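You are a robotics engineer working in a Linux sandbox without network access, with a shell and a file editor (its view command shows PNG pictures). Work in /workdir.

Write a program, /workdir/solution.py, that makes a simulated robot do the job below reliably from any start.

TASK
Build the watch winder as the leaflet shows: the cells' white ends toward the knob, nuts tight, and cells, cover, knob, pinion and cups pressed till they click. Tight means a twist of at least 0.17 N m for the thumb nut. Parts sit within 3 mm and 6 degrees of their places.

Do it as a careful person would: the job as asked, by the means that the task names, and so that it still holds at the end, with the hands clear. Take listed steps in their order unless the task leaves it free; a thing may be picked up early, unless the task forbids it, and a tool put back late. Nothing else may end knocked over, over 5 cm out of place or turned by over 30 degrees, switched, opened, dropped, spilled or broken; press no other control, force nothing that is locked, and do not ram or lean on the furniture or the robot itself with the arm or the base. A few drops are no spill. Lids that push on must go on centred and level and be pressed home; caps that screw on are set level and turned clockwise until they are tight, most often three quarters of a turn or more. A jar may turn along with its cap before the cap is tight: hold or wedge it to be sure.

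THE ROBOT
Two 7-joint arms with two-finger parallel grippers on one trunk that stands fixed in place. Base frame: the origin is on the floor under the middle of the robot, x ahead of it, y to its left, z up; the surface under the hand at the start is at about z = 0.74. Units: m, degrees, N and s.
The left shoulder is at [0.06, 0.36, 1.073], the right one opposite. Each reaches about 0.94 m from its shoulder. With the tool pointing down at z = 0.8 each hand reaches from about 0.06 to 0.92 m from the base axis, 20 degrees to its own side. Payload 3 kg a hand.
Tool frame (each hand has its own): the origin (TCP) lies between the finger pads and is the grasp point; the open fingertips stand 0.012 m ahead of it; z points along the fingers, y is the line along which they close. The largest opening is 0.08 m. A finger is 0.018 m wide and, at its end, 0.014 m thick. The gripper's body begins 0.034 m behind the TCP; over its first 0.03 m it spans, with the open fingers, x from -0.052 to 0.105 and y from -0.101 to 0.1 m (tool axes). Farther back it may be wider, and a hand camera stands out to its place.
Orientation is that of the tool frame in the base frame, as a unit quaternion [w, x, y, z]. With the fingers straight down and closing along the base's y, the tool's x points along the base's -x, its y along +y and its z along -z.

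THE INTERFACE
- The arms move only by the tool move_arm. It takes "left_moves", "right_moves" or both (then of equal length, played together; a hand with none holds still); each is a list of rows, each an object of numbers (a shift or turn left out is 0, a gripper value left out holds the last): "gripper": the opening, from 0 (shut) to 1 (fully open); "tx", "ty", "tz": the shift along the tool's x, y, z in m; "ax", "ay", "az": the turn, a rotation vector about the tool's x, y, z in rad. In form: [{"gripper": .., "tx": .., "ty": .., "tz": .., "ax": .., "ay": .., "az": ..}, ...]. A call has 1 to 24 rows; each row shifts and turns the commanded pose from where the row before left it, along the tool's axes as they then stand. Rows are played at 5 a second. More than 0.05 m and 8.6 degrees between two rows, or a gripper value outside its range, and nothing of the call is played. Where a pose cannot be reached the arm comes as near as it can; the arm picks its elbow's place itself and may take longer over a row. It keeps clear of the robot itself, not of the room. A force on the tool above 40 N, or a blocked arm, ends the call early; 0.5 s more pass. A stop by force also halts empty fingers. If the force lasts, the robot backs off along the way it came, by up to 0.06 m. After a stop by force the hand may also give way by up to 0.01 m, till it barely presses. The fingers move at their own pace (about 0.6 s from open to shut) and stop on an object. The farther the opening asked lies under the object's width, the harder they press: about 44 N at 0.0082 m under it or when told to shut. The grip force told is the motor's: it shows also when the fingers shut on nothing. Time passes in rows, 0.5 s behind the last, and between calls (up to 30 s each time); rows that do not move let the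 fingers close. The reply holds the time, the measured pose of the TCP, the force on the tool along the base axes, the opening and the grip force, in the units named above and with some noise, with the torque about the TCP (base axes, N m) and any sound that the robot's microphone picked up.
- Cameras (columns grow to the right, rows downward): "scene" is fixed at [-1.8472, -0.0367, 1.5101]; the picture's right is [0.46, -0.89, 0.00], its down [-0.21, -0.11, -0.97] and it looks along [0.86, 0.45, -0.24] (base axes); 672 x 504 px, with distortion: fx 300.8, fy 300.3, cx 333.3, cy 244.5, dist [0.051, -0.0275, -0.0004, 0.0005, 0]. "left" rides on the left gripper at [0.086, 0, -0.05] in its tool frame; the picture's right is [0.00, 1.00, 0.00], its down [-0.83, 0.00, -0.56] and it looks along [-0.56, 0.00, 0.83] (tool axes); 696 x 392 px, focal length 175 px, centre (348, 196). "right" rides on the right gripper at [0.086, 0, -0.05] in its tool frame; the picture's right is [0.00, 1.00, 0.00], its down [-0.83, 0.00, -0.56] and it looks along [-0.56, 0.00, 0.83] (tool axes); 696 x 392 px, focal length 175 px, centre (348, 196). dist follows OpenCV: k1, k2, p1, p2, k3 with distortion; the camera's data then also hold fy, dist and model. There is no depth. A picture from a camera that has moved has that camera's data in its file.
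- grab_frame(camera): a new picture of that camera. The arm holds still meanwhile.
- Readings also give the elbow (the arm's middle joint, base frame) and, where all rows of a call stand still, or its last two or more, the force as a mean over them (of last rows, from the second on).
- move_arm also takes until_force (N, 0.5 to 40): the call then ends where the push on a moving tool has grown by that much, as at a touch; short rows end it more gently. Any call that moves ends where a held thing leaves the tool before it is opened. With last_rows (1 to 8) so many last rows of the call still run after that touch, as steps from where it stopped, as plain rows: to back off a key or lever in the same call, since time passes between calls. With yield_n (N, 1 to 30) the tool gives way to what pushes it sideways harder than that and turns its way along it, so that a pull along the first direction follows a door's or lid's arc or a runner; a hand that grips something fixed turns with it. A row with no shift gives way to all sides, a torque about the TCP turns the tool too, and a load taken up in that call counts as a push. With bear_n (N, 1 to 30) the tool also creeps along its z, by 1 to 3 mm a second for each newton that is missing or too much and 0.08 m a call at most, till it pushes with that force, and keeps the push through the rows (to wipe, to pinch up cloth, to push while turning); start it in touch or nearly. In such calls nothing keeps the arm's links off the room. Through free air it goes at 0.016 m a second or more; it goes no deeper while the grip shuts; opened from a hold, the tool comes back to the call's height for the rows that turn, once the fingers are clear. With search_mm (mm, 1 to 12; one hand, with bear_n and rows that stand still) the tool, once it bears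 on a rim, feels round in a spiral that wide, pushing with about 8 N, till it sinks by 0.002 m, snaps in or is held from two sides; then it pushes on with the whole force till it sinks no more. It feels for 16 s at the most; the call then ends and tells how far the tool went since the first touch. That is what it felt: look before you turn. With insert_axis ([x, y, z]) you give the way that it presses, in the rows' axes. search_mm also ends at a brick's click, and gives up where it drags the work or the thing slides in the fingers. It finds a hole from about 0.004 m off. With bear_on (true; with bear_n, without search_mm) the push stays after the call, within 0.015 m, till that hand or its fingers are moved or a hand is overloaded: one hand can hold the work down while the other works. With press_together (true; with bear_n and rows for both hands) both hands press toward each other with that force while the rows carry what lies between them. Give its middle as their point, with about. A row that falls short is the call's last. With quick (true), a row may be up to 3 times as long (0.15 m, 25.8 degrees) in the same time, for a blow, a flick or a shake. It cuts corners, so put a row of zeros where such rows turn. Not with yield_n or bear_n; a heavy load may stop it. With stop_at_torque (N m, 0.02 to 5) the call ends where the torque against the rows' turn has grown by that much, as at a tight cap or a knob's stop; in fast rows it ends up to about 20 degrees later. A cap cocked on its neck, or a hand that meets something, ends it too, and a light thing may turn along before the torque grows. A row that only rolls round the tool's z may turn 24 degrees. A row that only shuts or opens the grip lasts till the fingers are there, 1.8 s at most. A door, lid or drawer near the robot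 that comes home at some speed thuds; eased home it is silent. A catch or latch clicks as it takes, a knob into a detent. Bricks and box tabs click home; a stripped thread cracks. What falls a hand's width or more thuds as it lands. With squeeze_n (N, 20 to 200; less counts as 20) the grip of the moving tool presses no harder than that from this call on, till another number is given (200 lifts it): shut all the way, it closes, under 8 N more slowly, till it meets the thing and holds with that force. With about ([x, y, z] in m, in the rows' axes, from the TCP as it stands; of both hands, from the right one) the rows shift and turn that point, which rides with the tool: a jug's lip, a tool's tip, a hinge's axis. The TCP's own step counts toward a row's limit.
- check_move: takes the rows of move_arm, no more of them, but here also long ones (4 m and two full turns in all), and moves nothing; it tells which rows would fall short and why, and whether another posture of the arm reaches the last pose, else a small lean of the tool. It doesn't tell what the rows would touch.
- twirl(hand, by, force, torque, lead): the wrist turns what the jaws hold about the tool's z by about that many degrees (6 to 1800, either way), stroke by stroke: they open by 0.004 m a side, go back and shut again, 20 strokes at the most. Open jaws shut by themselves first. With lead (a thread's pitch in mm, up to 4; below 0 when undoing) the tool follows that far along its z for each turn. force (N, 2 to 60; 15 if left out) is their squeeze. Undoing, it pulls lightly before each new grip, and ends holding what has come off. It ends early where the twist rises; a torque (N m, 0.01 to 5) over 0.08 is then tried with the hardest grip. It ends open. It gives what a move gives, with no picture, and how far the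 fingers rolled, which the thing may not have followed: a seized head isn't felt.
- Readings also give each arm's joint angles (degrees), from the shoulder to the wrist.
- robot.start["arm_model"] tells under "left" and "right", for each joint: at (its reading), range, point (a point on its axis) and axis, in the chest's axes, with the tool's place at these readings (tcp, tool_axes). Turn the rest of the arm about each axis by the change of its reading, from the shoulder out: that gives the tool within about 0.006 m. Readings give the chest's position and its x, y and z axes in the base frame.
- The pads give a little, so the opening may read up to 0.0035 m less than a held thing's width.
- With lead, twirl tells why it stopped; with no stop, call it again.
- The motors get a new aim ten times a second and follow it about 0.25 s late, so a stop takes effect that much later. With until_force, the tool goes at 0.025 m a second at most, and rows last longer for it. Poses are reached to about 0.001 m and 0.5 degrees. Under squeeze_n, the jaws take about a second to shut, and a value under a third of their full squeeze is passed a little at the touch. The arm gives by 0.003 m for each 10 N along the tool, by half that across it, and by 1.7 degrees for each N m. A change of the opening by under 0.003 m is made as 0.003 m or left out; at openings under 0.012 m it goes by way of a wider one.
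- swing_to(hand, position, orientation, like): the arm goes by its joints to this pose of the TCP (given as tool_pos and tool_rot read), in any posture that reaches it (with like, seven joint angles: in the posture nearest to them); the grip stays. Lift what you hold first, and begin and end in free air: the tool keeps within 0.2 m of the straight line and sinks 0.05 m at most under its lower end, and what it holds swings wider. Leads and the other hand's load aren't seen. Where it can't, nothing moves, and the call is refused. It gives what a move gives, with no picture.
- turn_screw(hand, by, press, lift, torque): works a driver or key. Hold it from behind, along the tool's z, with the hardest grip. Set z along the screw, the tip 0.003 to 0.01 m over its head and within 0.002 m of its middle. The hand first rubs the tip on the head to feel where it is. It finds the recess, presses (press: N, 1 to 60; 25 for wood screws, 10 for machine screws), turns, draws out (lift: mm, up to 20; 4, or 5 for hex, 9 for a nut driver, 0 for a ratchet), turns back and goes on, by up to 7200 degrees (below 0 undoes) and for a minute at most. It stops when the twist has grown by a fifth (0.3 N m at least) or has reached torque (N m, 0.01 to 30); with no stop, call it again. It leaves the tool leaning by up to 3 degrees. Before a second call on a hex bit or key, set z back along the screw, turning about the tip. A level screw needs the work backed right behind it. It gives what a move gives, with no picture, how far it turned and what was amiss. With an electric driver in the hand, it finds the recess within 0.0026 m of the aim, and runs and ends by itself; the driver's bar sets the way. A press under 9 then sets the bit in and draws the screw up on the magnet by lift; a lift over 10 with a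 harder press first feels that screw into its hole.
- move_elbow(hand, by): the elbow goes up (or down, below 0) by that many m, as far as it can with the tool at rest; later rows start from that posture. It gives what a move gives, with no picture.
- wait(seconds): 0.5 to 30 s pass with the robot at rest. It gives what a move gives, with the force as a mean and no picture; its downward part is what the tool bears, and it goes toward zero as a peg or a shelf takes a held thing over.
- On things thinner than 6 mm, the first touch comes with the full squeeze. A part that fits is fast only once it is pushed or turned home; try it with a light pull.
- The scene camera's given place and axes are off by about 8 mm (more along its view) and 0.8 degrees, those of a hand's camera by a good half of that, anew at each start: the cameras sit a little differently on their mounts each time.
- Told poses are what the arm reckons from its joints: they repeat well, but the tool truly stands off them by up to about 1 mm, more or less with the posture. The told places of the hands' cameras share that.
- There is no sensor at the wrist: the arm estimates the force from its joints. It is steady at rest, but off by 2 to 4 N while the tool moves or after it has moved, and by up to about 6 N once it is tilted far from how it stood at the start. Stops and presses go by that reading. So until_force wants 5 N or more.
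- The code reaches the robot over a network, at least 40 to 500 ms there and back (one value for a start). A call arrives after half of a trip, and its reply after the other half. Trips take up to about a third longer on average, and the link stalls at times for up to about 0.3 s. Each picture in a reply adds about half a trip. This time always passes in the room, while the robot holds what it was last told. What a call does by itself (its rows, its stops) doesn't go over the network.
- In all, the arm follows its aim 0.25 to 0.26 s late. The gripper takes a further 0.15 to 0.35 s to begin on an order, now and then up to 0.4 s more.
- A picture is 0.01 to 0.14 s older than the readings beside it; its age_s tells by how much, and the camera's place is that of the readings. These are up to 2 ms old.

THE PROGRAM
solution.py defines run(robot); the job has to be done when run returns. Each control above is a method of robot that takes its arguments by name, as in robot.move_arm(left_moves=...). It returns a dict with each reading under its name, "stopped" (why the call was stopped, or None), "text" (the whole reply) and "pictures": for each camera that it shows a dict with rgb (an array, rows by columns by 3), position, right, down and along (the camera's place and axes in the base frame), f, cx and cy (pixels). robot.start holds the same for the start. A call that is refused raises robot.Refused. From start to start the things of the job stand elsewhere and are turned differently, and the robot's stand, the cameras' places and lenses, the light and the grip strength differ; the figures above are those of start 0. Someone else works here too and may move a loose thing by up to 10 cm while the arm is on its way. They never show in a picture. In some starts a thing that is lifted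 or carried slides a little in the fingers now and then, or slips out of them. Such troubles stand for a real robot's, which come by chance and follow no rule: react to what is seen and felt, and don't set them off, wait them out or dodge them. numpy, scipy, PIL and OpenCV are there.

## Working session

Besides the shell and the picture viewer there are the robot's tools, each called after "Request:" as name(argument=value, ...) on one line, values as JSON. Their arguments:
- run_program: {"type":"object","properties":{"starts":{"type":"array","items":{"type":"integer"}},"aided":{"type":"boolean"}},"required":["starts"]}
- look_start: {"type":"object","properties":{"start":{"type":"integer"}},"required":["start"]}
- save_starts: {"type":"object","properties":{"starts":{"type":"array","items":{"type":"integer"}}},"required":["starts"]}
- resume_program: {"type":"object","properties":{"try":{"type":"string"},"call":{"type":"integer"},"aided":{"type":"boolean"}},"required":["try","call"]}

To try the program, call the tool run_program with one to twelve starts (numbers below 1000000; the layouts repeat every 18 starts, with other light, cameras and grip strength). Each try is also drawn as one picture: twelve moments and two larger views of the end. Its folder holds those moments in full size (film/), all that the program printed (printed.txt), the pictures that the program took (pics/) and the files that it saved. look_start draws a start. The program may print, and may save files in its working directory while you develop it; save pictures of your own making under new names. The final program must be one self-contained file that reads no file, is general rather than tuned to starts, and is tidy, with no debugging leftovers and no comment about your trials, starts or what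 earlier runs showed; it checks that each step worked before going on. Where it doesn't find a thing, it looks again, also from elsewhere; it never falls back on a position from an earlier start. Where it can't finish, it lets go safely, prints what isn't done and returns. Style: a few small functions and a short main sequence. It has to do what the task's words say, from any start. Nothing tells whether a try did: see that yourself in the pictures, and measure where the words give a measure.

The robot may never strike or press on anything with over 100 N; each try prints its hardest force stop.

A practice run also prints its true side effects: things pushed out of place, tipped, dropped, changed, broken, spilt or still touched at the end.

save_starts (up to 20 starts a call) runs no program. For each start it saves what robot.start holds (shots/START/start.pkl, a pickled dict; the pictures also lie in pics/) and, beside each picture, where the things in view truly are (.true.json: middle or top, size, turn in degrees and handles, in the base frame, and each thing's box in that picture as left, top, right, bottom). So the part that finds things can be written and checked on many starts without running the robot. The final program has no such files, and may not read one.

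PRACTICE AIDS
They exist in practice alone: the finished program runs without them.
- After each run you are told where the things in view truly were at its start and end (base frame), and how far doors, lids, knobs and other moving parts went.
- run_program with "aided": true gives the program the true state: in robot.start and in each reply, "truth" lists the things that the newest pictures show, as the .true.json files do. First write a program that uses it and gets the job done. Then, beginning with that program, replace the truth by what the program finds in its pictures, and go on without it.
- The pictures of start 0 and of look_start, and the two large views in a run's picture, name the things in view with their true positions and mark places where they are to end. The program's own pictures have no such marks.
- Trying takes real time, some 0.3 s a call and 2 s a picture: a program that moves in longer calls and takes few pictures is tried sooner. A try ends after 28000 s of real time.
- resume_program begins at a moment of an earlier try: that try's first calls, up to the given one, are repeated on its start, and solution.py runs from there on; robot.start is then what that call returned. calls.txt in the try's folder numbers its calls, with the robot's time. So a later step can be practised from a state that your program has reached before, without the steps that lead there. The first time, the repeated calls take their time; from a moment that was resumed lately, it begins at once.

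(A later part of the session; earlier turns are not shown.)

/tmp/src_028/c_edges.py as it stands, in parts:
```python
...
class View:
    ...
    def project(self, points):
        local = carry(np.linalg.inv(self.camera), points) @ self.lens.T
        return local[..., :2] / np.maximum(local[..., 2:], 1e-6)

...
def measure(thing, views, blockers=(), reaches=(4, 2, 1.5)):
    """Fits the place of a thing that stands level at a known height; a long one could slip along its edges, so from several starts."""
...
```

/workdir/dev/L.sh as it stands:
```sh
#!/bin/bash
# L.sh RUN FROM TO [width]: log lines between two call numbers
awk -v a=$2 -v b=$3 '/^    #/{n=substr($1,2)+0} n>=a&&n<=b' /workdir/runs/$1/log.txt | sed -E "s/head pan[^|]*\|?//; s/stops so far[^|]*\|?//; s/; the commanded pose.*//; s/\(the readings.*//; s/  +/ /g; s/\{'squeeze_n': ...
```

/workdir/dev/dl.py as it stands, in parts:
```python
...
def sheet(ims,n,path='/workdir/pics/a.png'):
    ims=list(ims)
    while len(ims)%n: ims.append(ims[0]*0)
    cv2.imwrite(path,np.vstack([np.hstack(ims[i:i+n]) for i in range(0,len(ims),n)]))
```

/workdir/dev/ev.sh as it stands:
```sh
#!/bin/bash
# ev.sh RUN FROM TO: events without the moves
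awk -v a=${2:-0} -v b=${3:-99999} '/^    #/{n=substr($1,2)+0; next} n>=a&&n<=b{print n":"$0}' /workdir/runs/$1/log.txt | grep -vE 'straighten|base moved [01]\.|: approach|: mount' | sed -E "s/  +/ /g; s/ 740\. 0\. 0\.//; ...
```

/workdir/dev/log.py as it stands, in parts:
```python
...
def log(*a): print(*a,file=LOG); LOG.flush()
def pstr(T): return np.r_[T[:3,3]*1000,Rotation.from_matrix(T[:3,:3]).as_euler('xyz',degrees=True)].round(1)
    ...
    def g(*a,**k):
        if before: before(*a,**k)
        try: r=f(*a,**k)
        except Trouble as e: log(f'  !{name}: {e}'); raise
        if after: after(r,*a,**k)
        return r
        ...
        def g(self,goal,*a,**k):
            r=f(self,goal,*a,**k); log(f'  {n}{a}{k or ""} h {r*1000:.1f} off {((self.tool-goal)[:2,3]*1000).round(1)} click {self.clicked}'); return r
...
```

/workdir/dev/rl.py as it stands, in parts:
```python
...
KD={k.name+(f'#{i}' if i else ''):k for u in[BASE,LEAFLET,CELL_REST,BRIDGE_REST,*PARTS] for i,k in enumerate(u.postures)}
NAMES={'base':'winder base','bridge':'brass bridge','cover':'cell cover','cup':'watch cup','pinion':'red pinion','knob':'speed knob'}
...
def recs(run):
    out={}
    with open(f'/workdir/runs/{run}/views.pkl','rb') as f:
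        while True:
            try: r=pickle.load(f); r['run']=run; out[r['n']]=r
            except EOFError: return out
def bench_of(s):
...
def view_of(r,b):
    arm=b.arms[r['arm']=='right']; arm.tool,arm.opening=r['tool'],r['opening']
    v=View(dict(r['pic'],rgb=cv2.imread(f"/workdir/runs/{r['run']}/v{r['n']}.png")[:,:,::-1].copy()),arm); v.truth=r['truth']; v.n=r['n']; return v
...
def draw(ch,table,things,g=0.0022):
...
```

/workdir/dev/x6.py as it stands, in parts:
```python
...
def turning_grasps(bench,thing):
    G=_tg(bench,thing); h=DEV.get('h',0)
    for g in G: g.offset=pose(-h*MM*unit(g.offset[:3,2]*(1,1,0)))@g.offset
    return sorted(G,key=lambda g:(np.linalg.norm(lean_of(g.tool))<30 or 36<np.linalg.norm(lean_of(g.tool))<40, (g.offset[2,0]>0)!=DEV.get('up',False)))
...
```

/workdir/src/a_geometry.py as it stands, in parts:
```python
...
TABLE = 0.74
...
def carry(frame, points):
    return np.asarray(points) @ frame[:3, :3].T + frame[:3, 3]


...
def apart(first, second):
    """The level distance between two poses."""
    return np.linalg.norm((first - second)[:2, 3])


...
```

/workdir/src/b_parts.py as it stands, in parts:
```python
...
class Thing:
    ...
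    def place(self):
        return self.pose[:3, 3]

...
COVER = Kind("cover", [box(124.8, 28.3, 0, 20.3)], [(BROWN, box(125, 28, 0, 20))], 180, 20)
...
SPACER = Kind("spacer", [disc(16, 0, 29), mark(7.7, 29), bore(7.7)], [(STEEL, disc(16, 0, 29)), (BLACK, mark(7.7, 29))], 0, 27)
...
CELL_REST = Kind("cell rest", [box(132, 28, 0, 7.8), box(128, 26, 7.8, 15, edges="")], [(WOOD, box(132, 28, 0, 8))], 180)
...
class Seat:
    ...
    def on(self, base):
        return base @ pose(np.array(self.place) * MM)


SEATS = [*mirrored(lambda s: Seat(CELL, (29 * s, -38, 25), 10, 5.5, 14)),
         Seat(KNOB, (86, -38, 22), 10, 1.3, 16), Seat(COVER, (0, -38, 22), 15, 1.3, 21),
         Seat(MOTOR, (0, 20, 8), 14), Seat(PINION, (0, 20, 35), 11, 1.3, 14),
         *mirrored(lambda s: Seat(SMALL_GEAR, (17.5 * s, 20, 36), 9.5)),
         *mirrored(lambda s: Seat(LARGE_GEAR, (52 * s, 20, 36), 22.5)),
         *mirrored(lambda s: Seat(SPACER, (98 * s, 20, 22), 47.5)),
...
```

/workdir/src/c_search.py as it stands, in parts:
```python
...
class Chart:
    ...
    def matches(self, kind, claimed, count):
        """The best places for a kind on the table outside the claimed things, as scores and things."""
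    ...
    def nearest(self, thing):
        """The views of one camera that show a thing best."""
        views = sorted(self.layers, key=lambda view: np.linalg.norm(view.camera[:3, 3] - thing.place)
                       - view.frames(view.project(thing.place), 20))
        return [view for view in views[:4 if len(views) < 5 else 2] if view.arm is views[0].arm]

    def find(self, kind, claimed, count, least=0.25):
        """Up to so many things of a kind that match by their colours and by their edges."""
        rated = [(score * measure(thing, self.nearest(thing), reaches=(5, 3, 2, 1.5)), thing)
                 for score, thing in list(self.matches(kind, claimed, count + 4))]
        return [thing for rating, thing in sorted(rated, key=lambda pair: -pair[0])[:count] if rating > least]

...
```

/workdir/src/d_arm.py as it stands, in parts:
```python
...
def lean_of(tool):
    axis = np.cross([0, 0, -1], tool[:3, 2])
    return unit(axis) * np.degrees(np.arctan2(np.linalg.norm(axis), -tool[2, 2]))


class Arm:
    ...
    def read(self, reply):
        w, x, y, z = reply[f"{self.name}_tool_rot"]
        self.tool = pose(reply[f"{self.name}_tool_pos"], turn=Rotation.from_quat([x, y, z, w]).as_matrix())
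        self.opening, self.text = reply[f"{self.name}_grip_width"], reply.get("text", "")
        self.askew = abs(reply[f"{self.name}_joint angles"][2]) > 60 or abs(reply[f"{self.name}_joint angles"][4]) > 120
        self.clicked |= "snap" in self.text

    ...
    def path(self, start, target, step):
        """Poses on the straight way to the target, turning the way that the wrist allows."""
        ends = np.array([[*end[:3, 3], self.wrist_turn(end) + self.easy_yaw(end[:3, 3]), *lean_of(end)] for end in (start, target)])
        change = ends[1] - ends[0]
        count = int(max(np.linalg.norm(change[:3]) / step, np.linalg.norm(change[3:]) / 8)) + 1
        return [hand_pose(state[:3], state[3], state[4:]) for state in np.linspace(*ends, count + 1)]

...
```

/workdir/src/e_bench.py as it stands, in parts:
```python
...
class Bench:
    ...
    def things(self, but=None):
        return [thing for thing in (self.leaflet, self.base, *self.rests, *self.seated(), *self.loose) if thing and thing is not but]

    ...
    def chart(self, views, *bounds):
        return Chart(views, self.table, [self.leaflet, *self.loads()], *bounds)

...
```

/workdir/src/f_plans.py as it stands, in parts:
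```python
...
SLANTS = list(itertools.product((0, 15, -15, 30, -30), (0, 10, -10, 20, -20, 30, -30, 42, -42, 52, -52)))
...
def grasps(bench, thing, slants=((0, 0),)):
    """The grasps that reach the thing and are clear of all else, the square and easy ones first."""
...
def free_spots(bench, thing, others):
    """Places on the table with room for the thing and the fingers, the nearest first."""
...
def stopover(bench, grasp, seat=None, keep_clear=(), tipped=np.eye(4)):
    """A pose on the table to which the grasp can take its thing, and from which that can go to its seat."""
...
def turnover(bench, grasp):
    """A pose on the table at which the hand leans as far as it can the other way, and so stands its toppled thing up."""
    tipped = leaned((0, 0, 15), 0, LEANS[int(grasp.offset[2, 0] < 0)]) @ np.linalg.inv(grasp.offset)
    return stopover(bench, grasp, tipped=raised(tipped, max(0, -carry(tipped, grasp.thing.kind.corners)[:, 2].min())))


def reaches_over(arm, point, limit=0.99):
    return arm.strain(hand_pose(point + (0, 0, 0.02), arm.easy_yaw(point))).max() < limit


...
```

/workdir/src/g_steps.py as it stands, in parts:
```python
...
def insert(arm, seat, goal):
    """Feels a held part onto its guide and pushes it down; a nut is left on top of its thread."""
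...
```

```bash
cd /workdir; cat > dev/e6.sh <<'E'
#!/bin/bash
for d in /workdir/runs/$1_*; do echo "== $(basename $d)"; awk '/^    #/{n=substr($1,2)+0; if($0~/passed its limit/){match($0,/limit at [0-9]+/); printf " [%s #%d]",substr($0,RSTART,RLENGTH),n}; next} /^FIT/{printf "\n%s:",$3 ($4=="call"?"":$4)} /^ DROPPED/{match($0,/tilt.: [0-9]+/); printf " drop%s",substr($0,RSTART+7,RLENGTH-7)} /^  GUESS/{s=$0; sub(/.*truth /,"",s); split(s,a," "); printf " T%s%s",a[1],(s~/RIGHT/?"+":(s~/no such/?"?":"-"))} /^  variant/{printf " (%s%s)",$2,substr($3,1,1)} /-> nothing/{printf " NOTHING"} /^ TROUBLE/{s=$0; sub(/ TROUBLE2? /,"",s); printf " !%s#%d",s,n} /^ no drop/{printf " nodrop"} /^ PICKED/{printf " picked"} /candidates/{printf " S"} END{print ""}' $d/log.txt | cut -c1-330; done
E
chmod +x dev/e6.sh; dev/e6.sh 029
```

```text
== 029_start0

largegear: drop0 S T0+
bridge: drop0 T0+
smallgear: !the robot refused: row 1 steps farther than a row can; nothing moved#174 T0+
motor: drop90 S T90+ (3F) T0+
pinion: drop102 T102+ (3F) T0+
spacer: drop0 T0+
spacer: drop90 S T90+ (3T) (0F) T0+
knob: drop S (0T) (0T) (0F) (0F)
thumbnut: drop0 T0-
== 029_start1

knob: [limit at 119 #73] !the right arm did not get where it was sent#73
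motor: drop90 T90+ (3T) T0+
largegear: drop123 T123- (0T) (3F) (3T) !the large gear met something on its way down#271 !the large gear met something on its way down#276
smallgear: !the left hand met something on its way down#282 !the large gear met something on its way down#287
pinion: !the left hand met something on its way down#294 !the large gear met something on its way down#299
thumbnut: !the right arm did not get where it was sent#318 !the large gear met something on its way down#329
spacer: !the left hand met something on its way down#335 !the large gear met something on its way down#339
spacer: !the left hand met something on its way down#346 !the large gear met something on its way down#350
knob: nodrop
== 029_start12

thumbnut: drop180 S T180+ (0F) !the robot refused: row 1 steps farther than a row can; nothing moved#141 T180+
smallgear: !the left arm did not get where it was sent#216 T0+
pinion: drop S
spacer: drop90 S T90+ (0F) (3F) !the spacer is not where it was#434 S T90+
knob: !the right arm did not get where it was sent#502
largegear: drop0 T0+
spacer: drop90 S T90+ (0T) T180+
knob: !the right arm did not get where it was sent#712 T0+
motor: nodrop
== 029_start15

motor: drop90 S T90+ (3T) T0+
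spacer: drop90 T90+ (0T) (3F) (3F) (0F)
largegear: drop0 T0+
pinion: drop90 S T90? (0T) (0F) T100+ (0F) T180+ (0T) !the robot refused: row 1 steps farther than a row can; nothing moved#472 T180+
thumbnut: drop0 T0-
spacer: drop90 T90+ (3T) (0T) (0T) NOTHING
knob: drop S NOTHING NOTHING S (3F) (0F)
bridge: drop S
smallgear: !the robot refused: row 1 steps farther than a row can; nothing moved#931
== 029_start16

spacer: drop90 S NOTHING T90+ (0F) !the spacer is not where it was#152 S NOTHING T90+
cup: drop0 T0+
spacer: drop90 T90+ (3F) !the robot refused: row 1 steps farther than a row can; nothing moved#302 T90+
thumbnut: !the left arm did not get where it was sent#375 S T0+
knob: drop180 T180+ (0T) T90+ (3T) T0+
smallgear: drop112 T112+ (0T) T0+
cell: drop0 S picked
pinion: drop102 T102+ (0F) T0+
motor: drop90 T90+ (3T) T90+ (3F) T90+ (3T) !the left hand met something on its way down#898
== 029_start17

spacer: drop0 S T0-
motor: nodrop
knob: drop S (0T) (0T)
spacer: !the spacer is not where it was#271 S T0-
pinion: drop102 T102+ (0T) T100+ (3T) T0+
thumbnut: drop0 T0-
smallgear: drop112 S T112+ (3F) T0+
bridge: drop7 T7+
thumbnut: drop0 T0+
== 029_start3

thumbnut: drop0 S T0+
motor: drop90 T90+ (0T) (3F) !the robot refused: row 1 steps farther than a row can; nothing moved#191 T90+
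spacer: drop180 T180+
pinion: drop0 S T0+
smallgear: drop0 T0+
knob: !the right arm did not get where it was sent#401
bridge: drop0 S T0+ [limit at 40 #533] !the fingers did not close on the bridge#535 S T0+
thumbnut: drop0 T0+
spacer: drop90 T90- (3F) !the spacer is not where it was#662 S T180-
== 029_start4

smallgear: drop S (0F) (3T) T112+ (3F) (3T) !the robot refused: row 1 steps farther than a row can; nothing moved#210 T112+
spacer: drop180 T180+
motor: drop90 T90+ (3F) (3F) (0T) T0+
pinion: drop0 S T0+
thumbnut: drop0 T0-
spacer: drop90 T90+ (0T) !the spacer is not where it was#562 S T90+
knob: drop S (3F) !the knob is not where it was#685 S NOTHING
largegear: drop0 T0+
cell: drop0 picked
== 029_start5

spacer: drop90 S T90+ (0T) T90+ (0T) !the fingers did not close on the spacer#171 S
cup: drop0 T0-
smallgear: !the left arm did not get where it was sent#277 T0+
spacer: drop90 S T90+ (3F) (3T) (0T) (3T) !the spacer met something on its way down#452 !the spacer met something on its way down#457
pinion: drop90 T90? (3F) (0F) T180+ (0T) !the left hand met something on its way down#544 S T90+
knob: drop S T180+ (0F) !the right arm did not get where it was sent#684 T180+
cell: drop0 S picked
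motor: drop90 T90+ (3T) T0+
thumbnut: drop S (3T) (3F) T0+
== 029_start6

smallgear: drop180 S T180+ (0T) T0+
spacer: drop90 T90+ (0T) (3F) (0F) (3F)
bridge: [limit at 40 #268] drop0 T0+ picked T0+
knob: drop S (3T) (0T)
thumbnut: drop180 T180+ (3T) T90+ (0T) (3F) T0+
largegear: drop0 T0+
motor: drop90 S T90+ (0F) T0+
spacer: !the left arm did not get where it was sent#763 T0-
pinion: drop102 T102+ (3T) T0+
== 029_start7

knob: drop S (3T)
pinion: drop102 NOTHING
bridge: drop0 T0+ [limit at 40 #253] picked [limit at 40 #259] T0+
spacer: drop90 S S T90+ (0T) T0+
spacer: drop90 T90+ (3F) T0+
motor: drop90 T90+ (0T) T0+
smallgear: !the left hand met something on its way down#536
thumbnut: drop0 T0-
cup: drop0 T0+
== 029_start9

cell: drop1 S picked
thumbnut: drop S (0T) T0+
spacer: drop90 T90+ (3F) T0+
cup: drop0 S T0+
knob: [limit at 101 #404] !the right arm did not get where it was sent#404 T0+
smallgear: drop112 T112+ (3F) T0+
spacer: drop90 S T90+ (3F) T0+
motor: drop90 T90+ (3T) T0+
pinion: drop0 T0+
```

```bash
cd /workdir; dev/L.sh 029_start1 69 73 220; dev/L.sh 029_start9 400 404 220; echo; dev/ev.sh 029_start1 190 290 190; dev/L.sh 029_start1 262 277 200
```

```text
 #69 140.8 r 1 [ 786.3 -170.1 758.5] yaw 60.3 lean 0.2 j [-4, 66, 29, 67, -33, 54, -31] F [1, -1, 0] w 22.7 g 31.2 
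 #70 142.2 r 3 [ 786. -170. 778.1] yaw 60.3 lean 0.2 j [-6, 64, 31, 69, -34, 56, -31] F [2, 0, -1] w 22.7 g 31.0 
 #71 143.2 r 1 [ 785.6 -170.3 809.1] yaw 60.4 lean 0.2 j [-6, 61, 32, 70, -33, 58, -31] F [1, 0, 0] w 22.7 g 31.0 
 #72 146.5 r 12 [ 705.5 -249.7 842.1] yaw 119.8 lean 70.3 j [18, 44, 8, 102, -87, 75, -37] F [2, 1, 1] w 22.7 g 30.9 
 #73 147.8 r 2 [ 704.4 -249. 806.2] yaw 119.9 lean 70.1 j [18, 48, 7, 99, -88, 74, -34] F [0, 0, 4] w 22.7 g 31.3 stopped in row 2 (right hand): the force on the tool passed its limit at 119 N 
 TROUBLE the right arm did not get where it was sent
 #400 638.8 r 1 [ 556.5 -366. 758.6] yaw 14.7 lean 0.1 j [2, 28, -2, 136, 5, 16, -19] F [-2, -1, -1] w 22.5 g 32.2 
 #401 640.0 r 3 [ 555.4 -366. 778.4] yaw 14.7 lean 0.0 j [3, 25, -3, 137, 4, 18, -18] F [0, -1, -1] w 22.5 g 32.1 
 #402 640.8 r 1 [ 555.9 -365.5 809.1] yaw 14.7 lean 0.1 j [3, 20, -4, 138, 3, 22, -18] F [0, -1, 0] w 22.5 g 32.5 
 #403 644.2 r 13 [ 630.5 -414.2 839.5] yaw 90.0 lean 70.4 j [34, 43, -24, 110, -57, 68, -36] F [-2, -1, -2] w 22.5 g 32.5 
 #404 645.4 r 2 [ 630.3 -414.7 808.2] yaw 90.2 lean 70.0 j [33, 47, -23, 108, -56, 67, -35] F [-1, -3, 0] w 22.5 g 32.6 stopped in row 2 (right hand): the force on the tool passed its limit at 101 N 
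 TROUBLE the right arm did not get where it was sent

193: GUESS motor truth 0 own motor 0.444 RIGHT 0.444
193: INSPECT 181 193 motor#1 [690. 230.6] -> motor [686.8 211.8 175. ] true [-0.3 0.8 0. ] h 38 dyaw -180 tilt 0
195:FIT 2 large gear call 195 clock 360 real 587
201: there True large gear [810.2 113.5 0. ] agree 0.83 true [-0.2 -1.5 0. ] h 32 dyaw 0 tilt 0
217: DROPPED large gear -20 60 [816. 212.] {'name': 'large gear', 'centre': [0.795, 0.2, 0.753], 'size': [0.047, 0.047, 0.032], 'yaw': -31.0, 'tilt': 123, 'foot_top_z': [0.717, 0.79]}
228: GUESS large gear truth 123 own large gear 0.101 WRONG 0.093
228: INSPECT 217 228 large gear [787. 203.5] -> large gear#1 [814.7 213.3 -58.6] true [1.1 -23.7 -23. ] h 73 dyaw 0 tilt 123
230: STAND large gear#1
230: variant 0 True
234: there False large gear#1 [804.8 205.3 -59.5] agree 0.79 true [-0.4 -11.1 -23. ] h 73 dyaw 29 tilt 123
234: STAND large gear#1
234: variant 3 False
239: there True large gear#1 [803.8 205.8 -59.4] agree 0.63 true [0.5 -10.5 -23. ] h 73 dyaw 28 tilt 123
247: set_down large gear [810. 215. -150.]
253: STAND large gear#1
253: variant 3 True
259: there True large gear#1 [809.5 215.7 -150.7] agree 0.66 true [0.3 -8.5 -24. ] h 74 dyaw 29 tilt 122
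267: set_down large gear [831. 227.1 755.6 -87. 0. 120. ]
271: !set_down: the large gear met something on its way down
271: TROUBLE the large gear met something on its way down
272: set_down large gear [810. 215. -120.]
276: !set_down: the large gear met something on its way down
276: TROUBLE2 the large gear met something on its way down
276:FIT 3 small gear call 276 clock 498 real 811
281: there True small gear [575.8 417.2 0. ] agree 0.83 true [0.2 -1.2 0. ] h 13 dyaw 0 tilt 0
282: TROUBLE the left hand met something on its way down
283: set_down large gear [810. 215. -120.]
287: !set_down: the large gear met something on its way down
287: TROUBLE2 the large gear met something on its way down
287:FIT 4 pinion call 287 clock 520 real 865
 #262 472.9 l 1 [808.6 219.1 765.2] yaw -60.5 lean 35.4 j [-4, 58, 16, 83, 40, 25, -93] F [0, -1, 0] w 58.3 g 0.1 
 #263 473.9 l 1 [807.6 218.2 764. ] yaw -60.5 lean 34.9 j [-3, 58, 15, 83, 40, 26, -92] F [1, 0, 0] w 58.3 g 0.1 
 #264 474.9 l 1 [808.2 218.9 764.9] yaw -61.1 lean 34.9 j [-3, 58, 15, 83, 40, 26, -92] F [1, 0, -2] w 58.3 g 0.0 
 #265 475.9 l 1 [807.4 218.2 764. ] yaw -60.5 lean 34.9 j [-2, 58, 14, 83, 42, 26, -93] F [1, 0, -1] w 58.3 g 0.1 
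 #266 477.9 l 1 [807.4 217.8 764. ] yaw -60.5 lean 34.9 j [-2, 58, 14, 83, 42, 26, -93] F [1, 0, -2] w 45.4 g 31.3 
 #267 479.2 l 3 [807.5 218.4 784. ] yaw -60.5 lean 34.8 j [-2, 55, 14, 84, 41, 27, -92] F [0, -1, -1] w 45.4 g 31.1 
 set_down large gear [831. 227.1 755.6 -87. 0. 120. ]
 #268 480.4 l 1 [807.4 218.3 814.6] yaw -60.5 lean 34.9 j [-2, 52, 14, 86, 41, 28, -90] F [0, -1, -1] w 45.4 g 30.7 
 #269 484.0 l 14 [810.8 215.1 809.8] yaw -150.4 lean 52.2 j [57, 71, -53, 95, -2, 3, -105] F [-1, 0, -2] w 45.4 g 31.1 
 #270 look left
 #271 487.5 l 13{'until_force': 6} [810.3 214.7 774.4] yaw -149.8 lean 51.9 j [56, 76, -52, 92, -1, 3, -102] F [-1, 1, -1] w 45.4 g 30.7 stopped in row 11 (left hand): TOUCH
 !set_down: the large gear met something on its way down
 TROUBLE the large gear met something on its way down
 #272 489.1 l 4 [810.3 215.2 803.6] yaw -149.7 lean 52.0 j [56, 72, -52, 94, -3, 4, -104] F [-1, -1, -2] w 45.4 g 30.9 
 set_down large gear [ 810. 215. 740. 0. 0. -120.]
 #273 490.2 l 1 [810.4 215.2 810. ] yaw -149.7 lean 52.0 j [56, 71, -52, 95, -3, 4, -104] F [-2, -1, -3] w 45.4 g 31.6 
 #274 494.4 l 17 [808.1 216.1 813.6] yaw -30.0 lean 34.6 j [8, 50, 6, 92, 49, 8, -66] F [-1, 0, -2] w 45.4 g 30.9 
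 #275 look left
 #276 498.2 l 13{'until_force': 6} [807.7 216.3 774.9] yaw -29.8 lean 34.6 j [6, 55, 9, 89, 49, 5, -68] F [0, -1, -1] w 45.4 g 31.4 stopped in row 12 (left hand): TOUCH
 !set_down: the large gear met something on its way down
 TROUBLE2 the large gear met something on its way down
FIT 3 small gear call 276 clock 498 real 811
 approach small gear left [576.7 416.4 740. 0. 0. 0. ] lean 35 strain [0.25 0. 0.19 0. ]
 #277 499.4 l 1 [806.3 216.8 814.6] yaw -29.9 lean 35.3 j [7, 50, 8, 93, 49, 6, -66] F [0, 0, -2] w 45.4 g 30.6 
```

```bash
cd /workdir; dev/ev.sh 029_start15 130 330 180 | grep -v variant; dev/ev.sh 029_start6 150 250 180 | grep -v variant
```

```text
131: set_down motor [570. 277.8 761. -87. 0. 180. ]
149: GUESS motor truth 0 own motor 0.653 RIGHT 0.653
149: INSPECT 137 149 motor#1 [570. 277.8] -> motor [570.8 265.2 -0.1] true [0.2 -0.2 0. ] h 38 dyaw -1 tilt 0
151:FIT 1 spacer call 151 clock 270 real 447
157: there True spacer [407.2 287.9 0. ] agree 0.64 true [-0.2 0.1 0. ] h 29 dyaw 0 tilt 0
169: DROPPED spacer 0 70 [405. 345.] {'name': 'spacer', 'centre': [0.403, 0.264, 0.748], 'size': [0.016, 0.016, 0.029], 'yaw': 177.0, 'tilt': 90, 'foot_top_z': [0.738, 0.759]}
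184: GUESS spacer truth 90 own spacer#1 0.033 RIGHT 0.033
184: INSPECT 169 184 spacer [402.7 253.1] -> spacer#1 [430. 256.4 -96.1] true [-4.7 -27.7 -2. ] h 21 dyaw 0 tilt 90
186: STAND spacer#1
192: there True small gear [486.7 288.4 0. ] agree 0.89 true [0.3 0.6 0. ] h 13 dyaw 0 tilt 0
200: set_down small gear [540. 335. 0.]
206: STAND spacer#1
212: there True cell [505.2 153. -36.5] agree 0.91 true [-0.2 -0.2 -1. ] h 17 dyaw -0 tilt 102
219: set_down cell [540. 200. -60.]
225: STAND spacer#1
231: there True pinion [490.5 188. 0. ] agree 0.88 true [-0.5 0. 0. ] h 14 dyaw 0 tilt 0
237: set_down pinion [615. 185. 0.]
243: STAND spacer#1
249: there True cell [540.3 199.6 -60.5] agree 0.91 true [-0.5 -0.1 -1. ] h 16 dyaw 0 tilt 101
257: set_down cell [510. 275. -60.]
263:FIT 2 large gear call 263 clock 430 real 696
269: there True large gear [661. 471.7 0. ] agree 0.86 true [-0. 0.3 0. ] h 32 dyaw 0 tilt 0
285: DROPPED large gear 0 70 [660. 491.] {'name': 'large gear', 'centre': [0.659, 0.536, 0.756], 'size': [0.047, 0.047, 0.032], 'yaw': -35.0, 'tilt': 0, 'foot_top_z': [0.74, 0.772]
296: GUESS large gear truth 0 own large gear 0.582 RIGHT 0.582
296: INSPECT 285 296 large gear [662.5 533.2] -> large gear [659.1 536.5 0. ] true [-0.1 -0.5 0. ] h 32 dyaw 0 tilt 0
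298:FIT 3 pinion call 298 clock 478 real 771
304: there True pinion [615.3 183.8 0. ] agree 0.89 true [-0.3 0.2 0. ] h 14 dyaw 0 tilt 0
323: DROPPED pinion 0 70 [776. 266.] {'name': 'red pinion', 'centre': [0.747, 0.284, 0.747], 'size': [0.015, 0.015, 0.014], 'yaw': 108.0, 'tilt': 90, 'foot_top_z': [0.738, 0.757]}
154: GUESS small gear truth 0 own small gear 0.429 RIGHT 0.429
154: INSPECT 139 154 small gear#2 [503.7 304.9] -> small gear [495.6 330.4 0. ] true [0.4 -0.4 0. ] h 13 dyaw 0 tilt 0
156:FIT 1 spacer call 156 clock 320 real 480
162: there True spacer [585.7 161.6 0. ] agree 0.62 true [-0.7 0.4 0. ] h 29 dyaw 0 tilt 0
178: DROPPED spacer 0 70 [637. 183.] {'name': 'spacer', 'centre': [0.569, 0.139, 0.748], 'size': [0.016, 0.016, 0.029], 'yaw': 124.0, 'tilt': 90, 'foot_top_z': [0.74, 0.756]}
189: GUESS spacer truth 90 own spacer#1 0.016 RIGHT 0.016
189: INSPECT 178 189 spacer [566.8 134.8] -> spacer#1 [551.1 75.4 96.7] true [69.7 -114.8 -2. ] h 20 dyaw 0 tilt 90
191: STAND spacer#1
197: there True bridge [531.3 -15.9 754. 0. 0. 93. ] agree 0.91 true [-0.1 0.3 0. ] h 6 dyaw 0 tilt 0
205: set_down bridge [750. 320. 60.]
211: STAND spacer#1
214: there False spacer#1 [554. 54.7 98.1] agree 0.60 true [87.7 -116.6 -2. ] h 20 dyaw 24 tilt 90
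214: STAND spacer#1
220: there True knob [559.9 -168.3 0. ] agree 0.68 no truth
228: set_down knob [540. -235. 0.]
234: STAND spacer#1
240: there True motor [489.4 -179. 1.4] agree 1.00 true [0.6 -1. 0. ] h 38 dyaw 1 tilt 0
248: set_down motor [555. -160. -30.]
```

```bash
cd /workdir; dev/ev.sh 029_start1 0 70 700 | grep stock; cat > /tmp/t.py <<'E'
import sys; sys.path.insert(0,'/workdir/dev')
from rl import *
import time
for run,n in (('029_start15',188),('029_start6',193),('029_start0',480),('029_start17',160)):
    R=recs(run); n=min(x for x in R if x>=n); b=bench_of(R[n]['state'])
    for t in [t for t in b.loose if t.kind.tilt]:
        seat=[s for s in SEATS if s.kind is t.kind.upright][0]
        G=list(itertools.islice(grasps(b,t,SLANTS),4)); TG=turning_grasps(b,t)
        print(run,n,t.kind.name,t.kind.tilt,pstr(t.pose),'grasps',[(g.arm.name,round(np.linalg.norm(lean_of(g.tool)))) for g in G],'turning',len(TG),'turnover',[turnover(b,g) is not None for g in TG])
        print('  takers',[reaches_over(a,seat.on(b.base.pose)[:3,3]) for a in b.arms],'spots',len(free_spots(b,t,b.things(but=t))),[stopover(b,g,seat) is not None for g in G],[stopover(b,g) is not None for g in G])
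        for o in b.things(but=t):
            if apart(o.pose,t.pose)<0.12: print('   near',o.kind.name,pstr(o.pose))
E
python3 /tmp/t.py
```

```text
35: stock [653.8 -22.9 -98. ] 3 of 19 cover[541. 198.] cup[603. -319.] cup[495. -275.]
57: stock [655.7 -24.2 -97.9] 19 of 19 cover[531. 195.] cup[606. -316.] cup[498. -272.] bridge[534. -30.] large gear[811. 113.] large gear[513. 410.] gold watch[808. -50.] silver watch[792. -253.] cell[678. 383.] cell[540. 327.] motor[596. 285.] thumb nut[830. -121.] thumb nut[582. -205.] pinion[649. 279.] spacer[477. 98.] spacer[756. 121.] small gear[616. 157.] small gear[576. 416.] knob[786. -170.]
029_start15 189 spacer 90 [430.03 256.44 740.     0.     0.   -96.08] grasps [] turning 0 turnover []
  takers [np.True_, np.True_] spots 908 [] []
   near cell rest [440.45 194.1  740.     0.     0.    89.99]
   near pinion [490.53 187.08 740.     0.     0.     0.  ]
   near small gear [487.26 288.71 740.     0.     0.     0.  ]
029_start6 194 spacer 90 [551.06  75.42 740.     0.     0.    96.68] grasps [] turning 0 turnover []
  takers [np.False_, np.True_] spots 600 [] []
   near bridge rest [529.64 -12.87 740.     0.     0.    92.75]
   near cell rest [540.25 194.87 740.     0.     0.    90.01]
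   near bridge [531.15 -15.73 754.     0.     0.    92.99]
```

```bash
cd /workdir; cat dev/o11.py; cat > /tmp/t.py <<'E'
import sys; sys.path.insert(0,'/workdir/dev')
from rl import *
run='029_start1'; R=recs(run); ns=sorted(R); b=bench_of(R[min(x for x in ns if x>57)]['state'])
views=[view_of(R[n],b) for n in ns if n<=35]; print(len(views))
ch=b.chart(views); cv2.imwrite('/workdir/pics/a.png',draw(ch,b.table,b.things(),0.0015))
for k in (CELL_REST,COVER):
    for s,t in list(ch.matches(k,[b.leaflet,b.base],4)): print(k.name,round(s,2),pstr(t.pose),round(measure(t,ch.nearest(t),reaches=(5,3,2,1.5)),2),pstr(t.pose))
print([(r.kind.name,pstr(r.pose)) for r in b.rests])
E
python3 /tmp/t.py
```

```text
from o10 import *
def final(run):
    R=recs(run); L=open(f'/workdir/runs/{run}/log.txt').read(); t=L[L.index('FINAL'):]
    ns=[int(x) for x in __import__('re').findall(r'#(\d+) look',t)]; b=bench_of(R[ns[-1]]['state']); return b,[view_of(R[n],b) for n in ns]
if __name__=='__main__':
  ims=[]
  for run in sorted({g[0][0] for g in G}):
    b,V=final(run)
    for g in G:
        r,k,n,p,t=g[-1]
        if r==run and k in('spacer','motor','knob'):
            ch=Chart(V,b.table,[b.leaflet],p[:2]-0.05,p[:2]+0.05); im=draw(ch,None,[],0.0005); im=cv2.resize(im,(200,200))
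            cv2.putText(im,f"{run[9:]} {k}",(2,12),0,0.4,(0,255,255)); ims.append((k,im))
            if k=='spacer':
                c=ch.colours(0.008,0.001)[0]; print(run,c[44:56,44:56].mean((0,1)),c[44:56,44:56].std((0,1)),c[:10,:10].mean((0,1)))
  sheet([i for k,i in sorted(ims,key=lambda x:x[0])],5)
16
cell rest 0.94 [538.84 193.5  740.     0.     0.    91.67] 0.9 [540.55 195.18 740.     0.     0.    89.89]
cell rest 0.81 [705.24 224.06 740.     0.     0.   108.86] 0.41 [704.56 222.34 740.     0.     0.   106.92]
cell rest 0.73 [542.23  10.12 740.     0.     0.    97.4 ] 0.38 [536.4    6.24 740.     0.     0.    95.43]
cell rest 0.72 [1146.7   519.5   740.      0.      0.     91.67] 0.53 [1154.79  521.02  740.      0.      0.     89.88]
cover 0.94 [706.53 219.78 740.     0.     0.   108.86] 0.9 [705.97 221.06 740.     0.     0.   106.54]
cover 0.85 [538.72 192.93 740.     0.     0.    91.67] 0.42 [541.42 194.71 740.     0.     0.    90.42]
cover 0.7 [1116.01 -357.51  740.      0.      0.     91.67] 0.33 [1118.55 -356.88  740.      0.      0.     89.27]
cover 0.7 [1122.72  196.29  740.      0.      0.     91.67] 0.35 [1119.86  203.    740.      0.      0.     89.74]
[('cell rest', array([540.55, 195.18, 740.  ,   0.  ,   0.  ,  89.9 ])), ('bridge rest', array([534.47, -30.11, 740.  ,   0.  ,   0.  ,  90.07]))]
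```

View /workdir/pics/a.png

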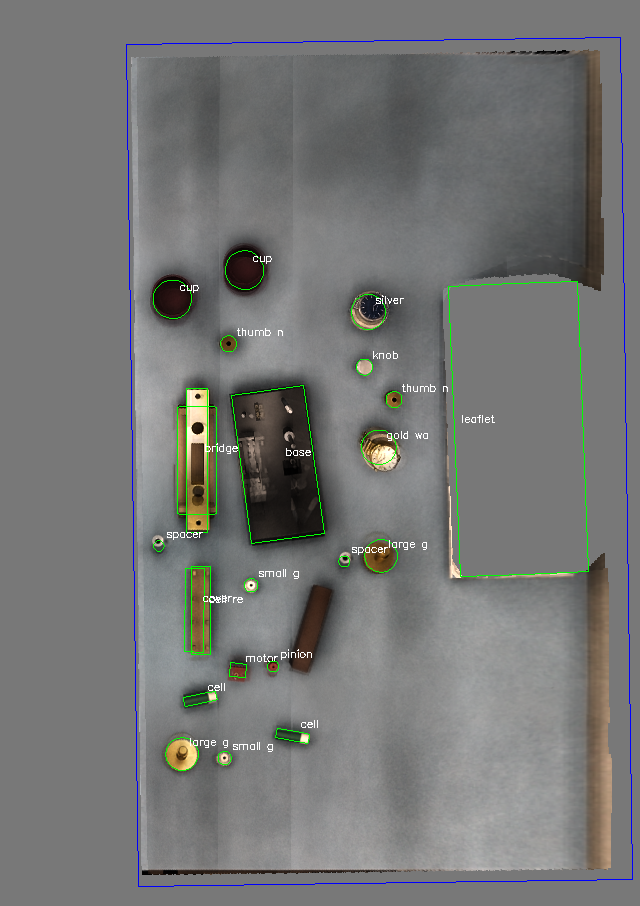

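```bash
cd /workdir; cat > /tmp/t.py <<'E'
import glob,re,collections
out=collections.defaultdict(list)
for f in sorted(glob.glob('/workdir/runs/029_*/log.txt')):
    L=open(f).read().split('\n'); n=0; st=None
    for l in L:
        m=re.match(r'    #(\d+)',l)
        if m:
            n=int(m[1])
            if st and st.get('sd') and 'until_force' in l: st['z']=re.search(r'\[ *[-\d.]+ +[-\d.]+ +([\d.]+) *\]',l)[1]; st['touch']='TOUCH' in l
            continue
        if l.startswith(' STAND'): st=dict(k=l[7:])
        elif st and l.startswith('  variant'): st['v']=l.split()[1]
        elif st and l.startswith(' approach'): st['lean']=re.search(r'lean (\d+)',l)[1]; st['what']=l.split('[')[0][10:]
        elif st and l.startswith('  there'): st['true']=l[l.find('agree'):]
        elif st and l.startswith(' set_down'):
            v=re.search(r'\[(.*)\]',l)[1].split(); st['sd']=len(v)==6 and (abs(float(v[3]))+abs(float(v[4])))>30
        elif st and st.get('sd') and l.startswith(' INSPECT'):
            t=re.search(r'tilt (\d+)',l); t0=re.search(r'tilt (\d+)',st['true'])
            out[st['k']].append(f"{f[23:-8]}:{n} h{st['v']} L{st['lean']} z{st.get('z')}{'t' if st.get('touch') else ''} {t0[1] if t0 else '?'}->{t[1] if t else '?'}"); st=None
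for k in sorted(out): print(k); print('   ',' | '.join(out[k]))
E
python3 /tmp/t.py; grep -h -B3 'is not where it was' runs/029_*/log.txt | grep -c approach; dev/ev.sh 029_start12 380 440 200;  dev/ev.sh 029_start0 430 600 170 | head -30
```

```text
knob#1
    15:840 h0 L35 z756.2 ?->? | 16:521 h3 L37 z759.9 90->0 | 17:263 h0 L37 z758.1 ?->? | 6:473 h0 L20 z757.2 ?->? | 7:165 h3 L35 z756.4 ?->?
knob#2
    15:803 h3 L35 z756.4 ?->? | 16:487 h0 L52 z757.6 180->90 | 17:229 h0 L52 z757.3 ?->? | 6:437 h3 L52 z757.5 ?->?
motor#1
    0:323 h3 L35 z766.t 90->0 | 1:193 h3 L20 z775.6t 90->0 | 15:149 h3 L35 z765.9t 90->0 | 16:853 h3 L52 z763.8 90->90 | 4:416 h0 L20 z764.1 83->0 | 5:914 h3 L20 z768.2 90->0 | 6:744 h0 L20 z765.8t 90->0 | 7:527 h0 L52 z761.4 90->0
motor#2
    16:889 h3 L20 z767.9 90->90 | 9:711 h3 L37 z767.6 90->0
pinion#1
    0:392 h3 L37 z757.7 102->0 | 15:420 h0 L20 z756.5 90->100 | 15:455 h0 L52 z757.1 100->180 | 16:784 h0 L20 z756.1 102->0 | 17:396 h0 L52 z757.5 102->100 | 17:437 h3 L35 z756. 100->0 | 5:535 h0 L20 z763.5 90->180 | 6:883 h3 L20 z757. 102->0
small gear#1
    16:603 h0 L52 z757.1 112->0 | 17:584 h3 L20 z756.5 112->0 | 9:532 h3 L20 z757.2 112->0
small gear#2
    4:171 h3 L52 z759.1 180->112 | 6:154 h0 L52 z758.1 180->0
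spacer#1
    0:530 h0 L35 z767.9 90->0 | 12:691 h0 L52 z769.6t 90->180 | 15:658 h0 L35 z757.1 90->? | 5:154 h0 L35 z758.2 90->90 | 7:399 h0 L35 z767.3 90->0 | 7:465 h3 L20 z774.1 90->0 | 9:316 h3 L35 z770.4t 90->0 | 9:642 h3 L35 z770.9 90->0
thumb nut#1
    6:597 h3 L35 z755.8 90->0
thumb nut#2
    5:1046 h3 L35 z757.4 ?->0 | 6:542 h3 L52 z758.2 180->90 | 9:247 h0 L52 z757.5 ?->0
6
413: stock [664. -72.7 94.9] 18 of 19 bridge[494. -95.] cover[577. 282.] cup[591. -286.] cup[523. -389.] large gear[796. 405.] large gear[851. 223.] gold watch[488. -257.] silver watch[692. -319.] cel
413: candidates [('spacer#1', np.float64(0.125), np.float64(713.0), np.float64(258.0)), ('spacer#1', np.float64(0.096), np.float64(718.0), np.float64(258.0))]
424: GUESS spacer truth 90 own spacer#1 0.036 RIGHT 0.036
424: INSPECT 413 424 spacer#1 [712.9 257.6] -> spacer#1 [712.8 257.2 -56.5] true [-130.4 -81.4 -1. ] h 18 dyaw 51 tilt 90
426: STAND spacer#1
426: variant 0 False
429: there False spacer#1 [706.7 253.4 -56.3] agree 0.30 true [-130.4 -73.8 -1. ] h 18 dyaw 50 tilt 90
429: STAND spacer#1
429: variant 3 False
434: !approach: the spacer is not where it was
434: TROUBLE the spacer is not where it was
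435: there True spacer [664.8 270.7 0. ] agree 0.62 true [0.2 0.3 0. ] h 29 dyaw 0 tilt 0
451: DROPPED spacer 0 70 [660. 330.] {'name': 'spacer', 'centre': [0.651, 0.264, 0.748], 'size': [0.016, 0.016, 0.029], 'yaw': -23.0, 'tilt': 90, 'foot_top_z': [0.739, 0.
486: stock [733.8 -91.3 -2.9] 18 of 19 cover[495. 376.] cup[586. -225.] cup[635. -456.] large gear[861. 376.] gold watch[724. -332.] silver watch[790. -219.] cell[734. 13
486: candidates [('spacer#1', np.float64(0.09), np.float64(656.0), np.float64(276.0)), ('spacer#1', np.float64(0.082), np.float64(874.0), np.float64(-341.0))]
497: GUESS spacer truth 90 own spacer#1 0.036 RIGHT 0.036
497: INSPECT 486 497 spacer#1 [656. 275.7] -> spacer#1 [648.1 252.2 -9. ] true [1. 12.1 -1. ] h 18 dyaw -14 tilt 90
499: STAND spacer#1
499: variant 3 True
502: there False spacer#1 [655.9 276.3 157.2] agree 0.84 true [-0.2 13.2 -1. ] h 18 dyaw -0 tilt 90
502: STAND spacer#1
502: variant 0 False
507: there True spacer#1 [655.2 275.2 156.6] agree 0.74 true [-0.6 12. -1. ] h 18 dyaw 0 tilt 90
511: set_down spacer [681. 289.4 767. -87. 0. -30. ]
530: GUESS spacer truth 0 own spacer 0.090 RIGHT 0.090
530: INSPECT 517 530 spacer#1 [681. 289.4] -> spacer [685.6 296. 0. ] true [0.4 -0. 0. ] h 29 dyaw -37 tilt 0
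532:FIT 7 knob call 532 clock 798 real 1229
539: there True knob [884.3 -342.3 0. ] agree 0.66 true [-1.3 -0.7 0. ] h 16 dyaw 0 tilt 0
555: DROPPED knob -20 60 [820. -432.] None
594: stock [733.6 -91.4 -3.1] 18 of 19 cover[495. 376.] cup[587. -224.] cup[635. -457.] large gear[861. 376.] gold watch[724. -333.] silver watch[790. -221.] cell[735. 13
594: candidates [('knob', np.float64(0.232), np.float64(770.0), np.float64(-346.0)), ('knob#1', np.float64(0.229), np.float64(725.0), np.float64(-313.0))]
```

```bash
cd /workdir/dev; cat > i1.py <<'E'
from rl import *
import re
KD.update({'spacer#1':SPACER.postures[1]})
def _items(pat='029_*'):
    out=[]
    for d in sorted(glob.glob('/workdir/runs/'+pat)):
        run=os.path.basename(d); R=recs(run)
        for m in re.finditer(r' INSPECT (\d+) (\d+) ([a-z ]+)(#\d)? \[(.*?)\] -> (.*)',open(d+'/log.txt').read()):
            i0,i1=int(m[1]),int(m[2]); ns=[n for n in sorted(R) if i0<n<=i1]; k=KD[m[3]]; p=np.array(m[5].split(),float)/1000
            if not ns: continue
            top=[n for n in (i1+2,) if n in R and 'nothing' not in m[6]]
            T=[]
            for n in ns:
                c=[t for t in R[n]['truth'] if t['name']==NAMES.get(k.name,k.name) and np.linalg.norm(np.array(t['centre'][:2])-p)<0.06]
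                T+=[min(c,key=lambda t:np.linalg.norm(np.array(t['centre'][:2])-p))] if c else []
            moved=np.ptp([t['centre'][:2] for t in T],axis=0).max() if T else 0
            out.append(dict(run=run,recs=[R[n] for n in ns],top=[R[n] for n in top],kind=k,p=p,truth=T[-1] if T else None,moved=moved,key=f'{run[9:]}:{i1}',own=m[6].split('[')[0].strip()))
    return out
ITEMS=_items()
def load(it,top=False):
    b=bench_of(it['recs'][-1]['state']); V=[view_of(r,b) for r in it['recs']+it['top']*top]
    b.loose=[t for t in b.loose if not(t.kind.upright is it['kind'] and np.linalg.norm(t.place[:2]-it['p'])<0.002)]
    return b,V
def crop(v,p,sz=120,half=0.03,h=0.008):
    P=np.array([*p[:2],TABLE+h]); c=v.project(P); r=half*175/carry(np.linalg.inv(v.camera),P)[2]; k=sz/(2*r)
    M=np.array([[k,0,sz/2-k*c[0]],[0,k,sz/2-k*c[1]]]); return cv2.warpAffine(v.image[...,::-1].astype(np.uint8),M,(sz,sz),flags=cv2.INTER_CUBIC),M
if __name__=='__main__':
    import collections
    print(collections.Counter((it['kind'].name,it['truth'] and round(it['truth']['tilt']/10)*10,it['moved']>0.003) for it in ITEMS))
    ims=[]
    for it in [it for it in ITEMS if it['kind'].name==sys.argv[1]][int(sys.argv[2]):int(sys.argv[3])]:
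        b,V=load(it,True); p=np.array(it['truth']['centre']) if it['truth'] else it['p']
        row=[crop(v,p,110)[0] for v in V]; row+=[row[0]*0]*(4-len(row)); im=np.hstack(row)
        cv2.putText(im,f"{it['key']} T{it['truth'] and it['truth']['tilt']} m{it['moved']*1000:.0f} {it['own']}",(2,11),0,0.4,(0,255,255)); ims.append(im)
    sheet(ims,3)
E
python3 i1.py spacer 0 30
```

```text
Counter({('knob', None, False): 17, ('spacer', None, False): 17, ('spacer', 90, np.False_): 15, ('motor', 90, np.False_): 12, ('thumb nut', 0, np.False_): 12, ('motor', 0, np.False_): 8, ('bridge', 0, np.False_): 7, ('small gear', 0, np.False_): 7, ('pinion', 0, np.False_): 7, ('spacer', 0, np.False_): 7, ('pinion', 100, np.False_): 6, ('large gear', 0, np.False_): 5, ('small gear', 110, np.False_): 5, ('knob', 0, np.False_): 4, ('cell', 0, np.False_): 4, ('thumb nut', 180, np.False_): 3, ('pinion', None, False): 3, ('spacer', 180, np.False_): 3, ('pinion', 180, np.False_): 3, ('small gear', None, False): 3, ('knob', 180, np.False_): 3, ('pinion', 90, np.False_): 2, ('cup', 0, np.False_): 2, ('cell', 60, np.False_): 2, ('thumb nut', None, False): 2, ('large gear', 120, np.False_): 1, ('bridge', None, False): 1, ('knob', 90, np.False_): 1, ('cell', 100, np.False_): 1, ('motor', None, False): 1, ('bridge', 10, np.False_): 1, ('cup', None, False): 1, ('small gear', 180, np.False_): 1, ('thumb nut', 90, np.False_): 1, ('cell', 20, np.False_): 1, ('cup', 0, np.True_): 1})
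```

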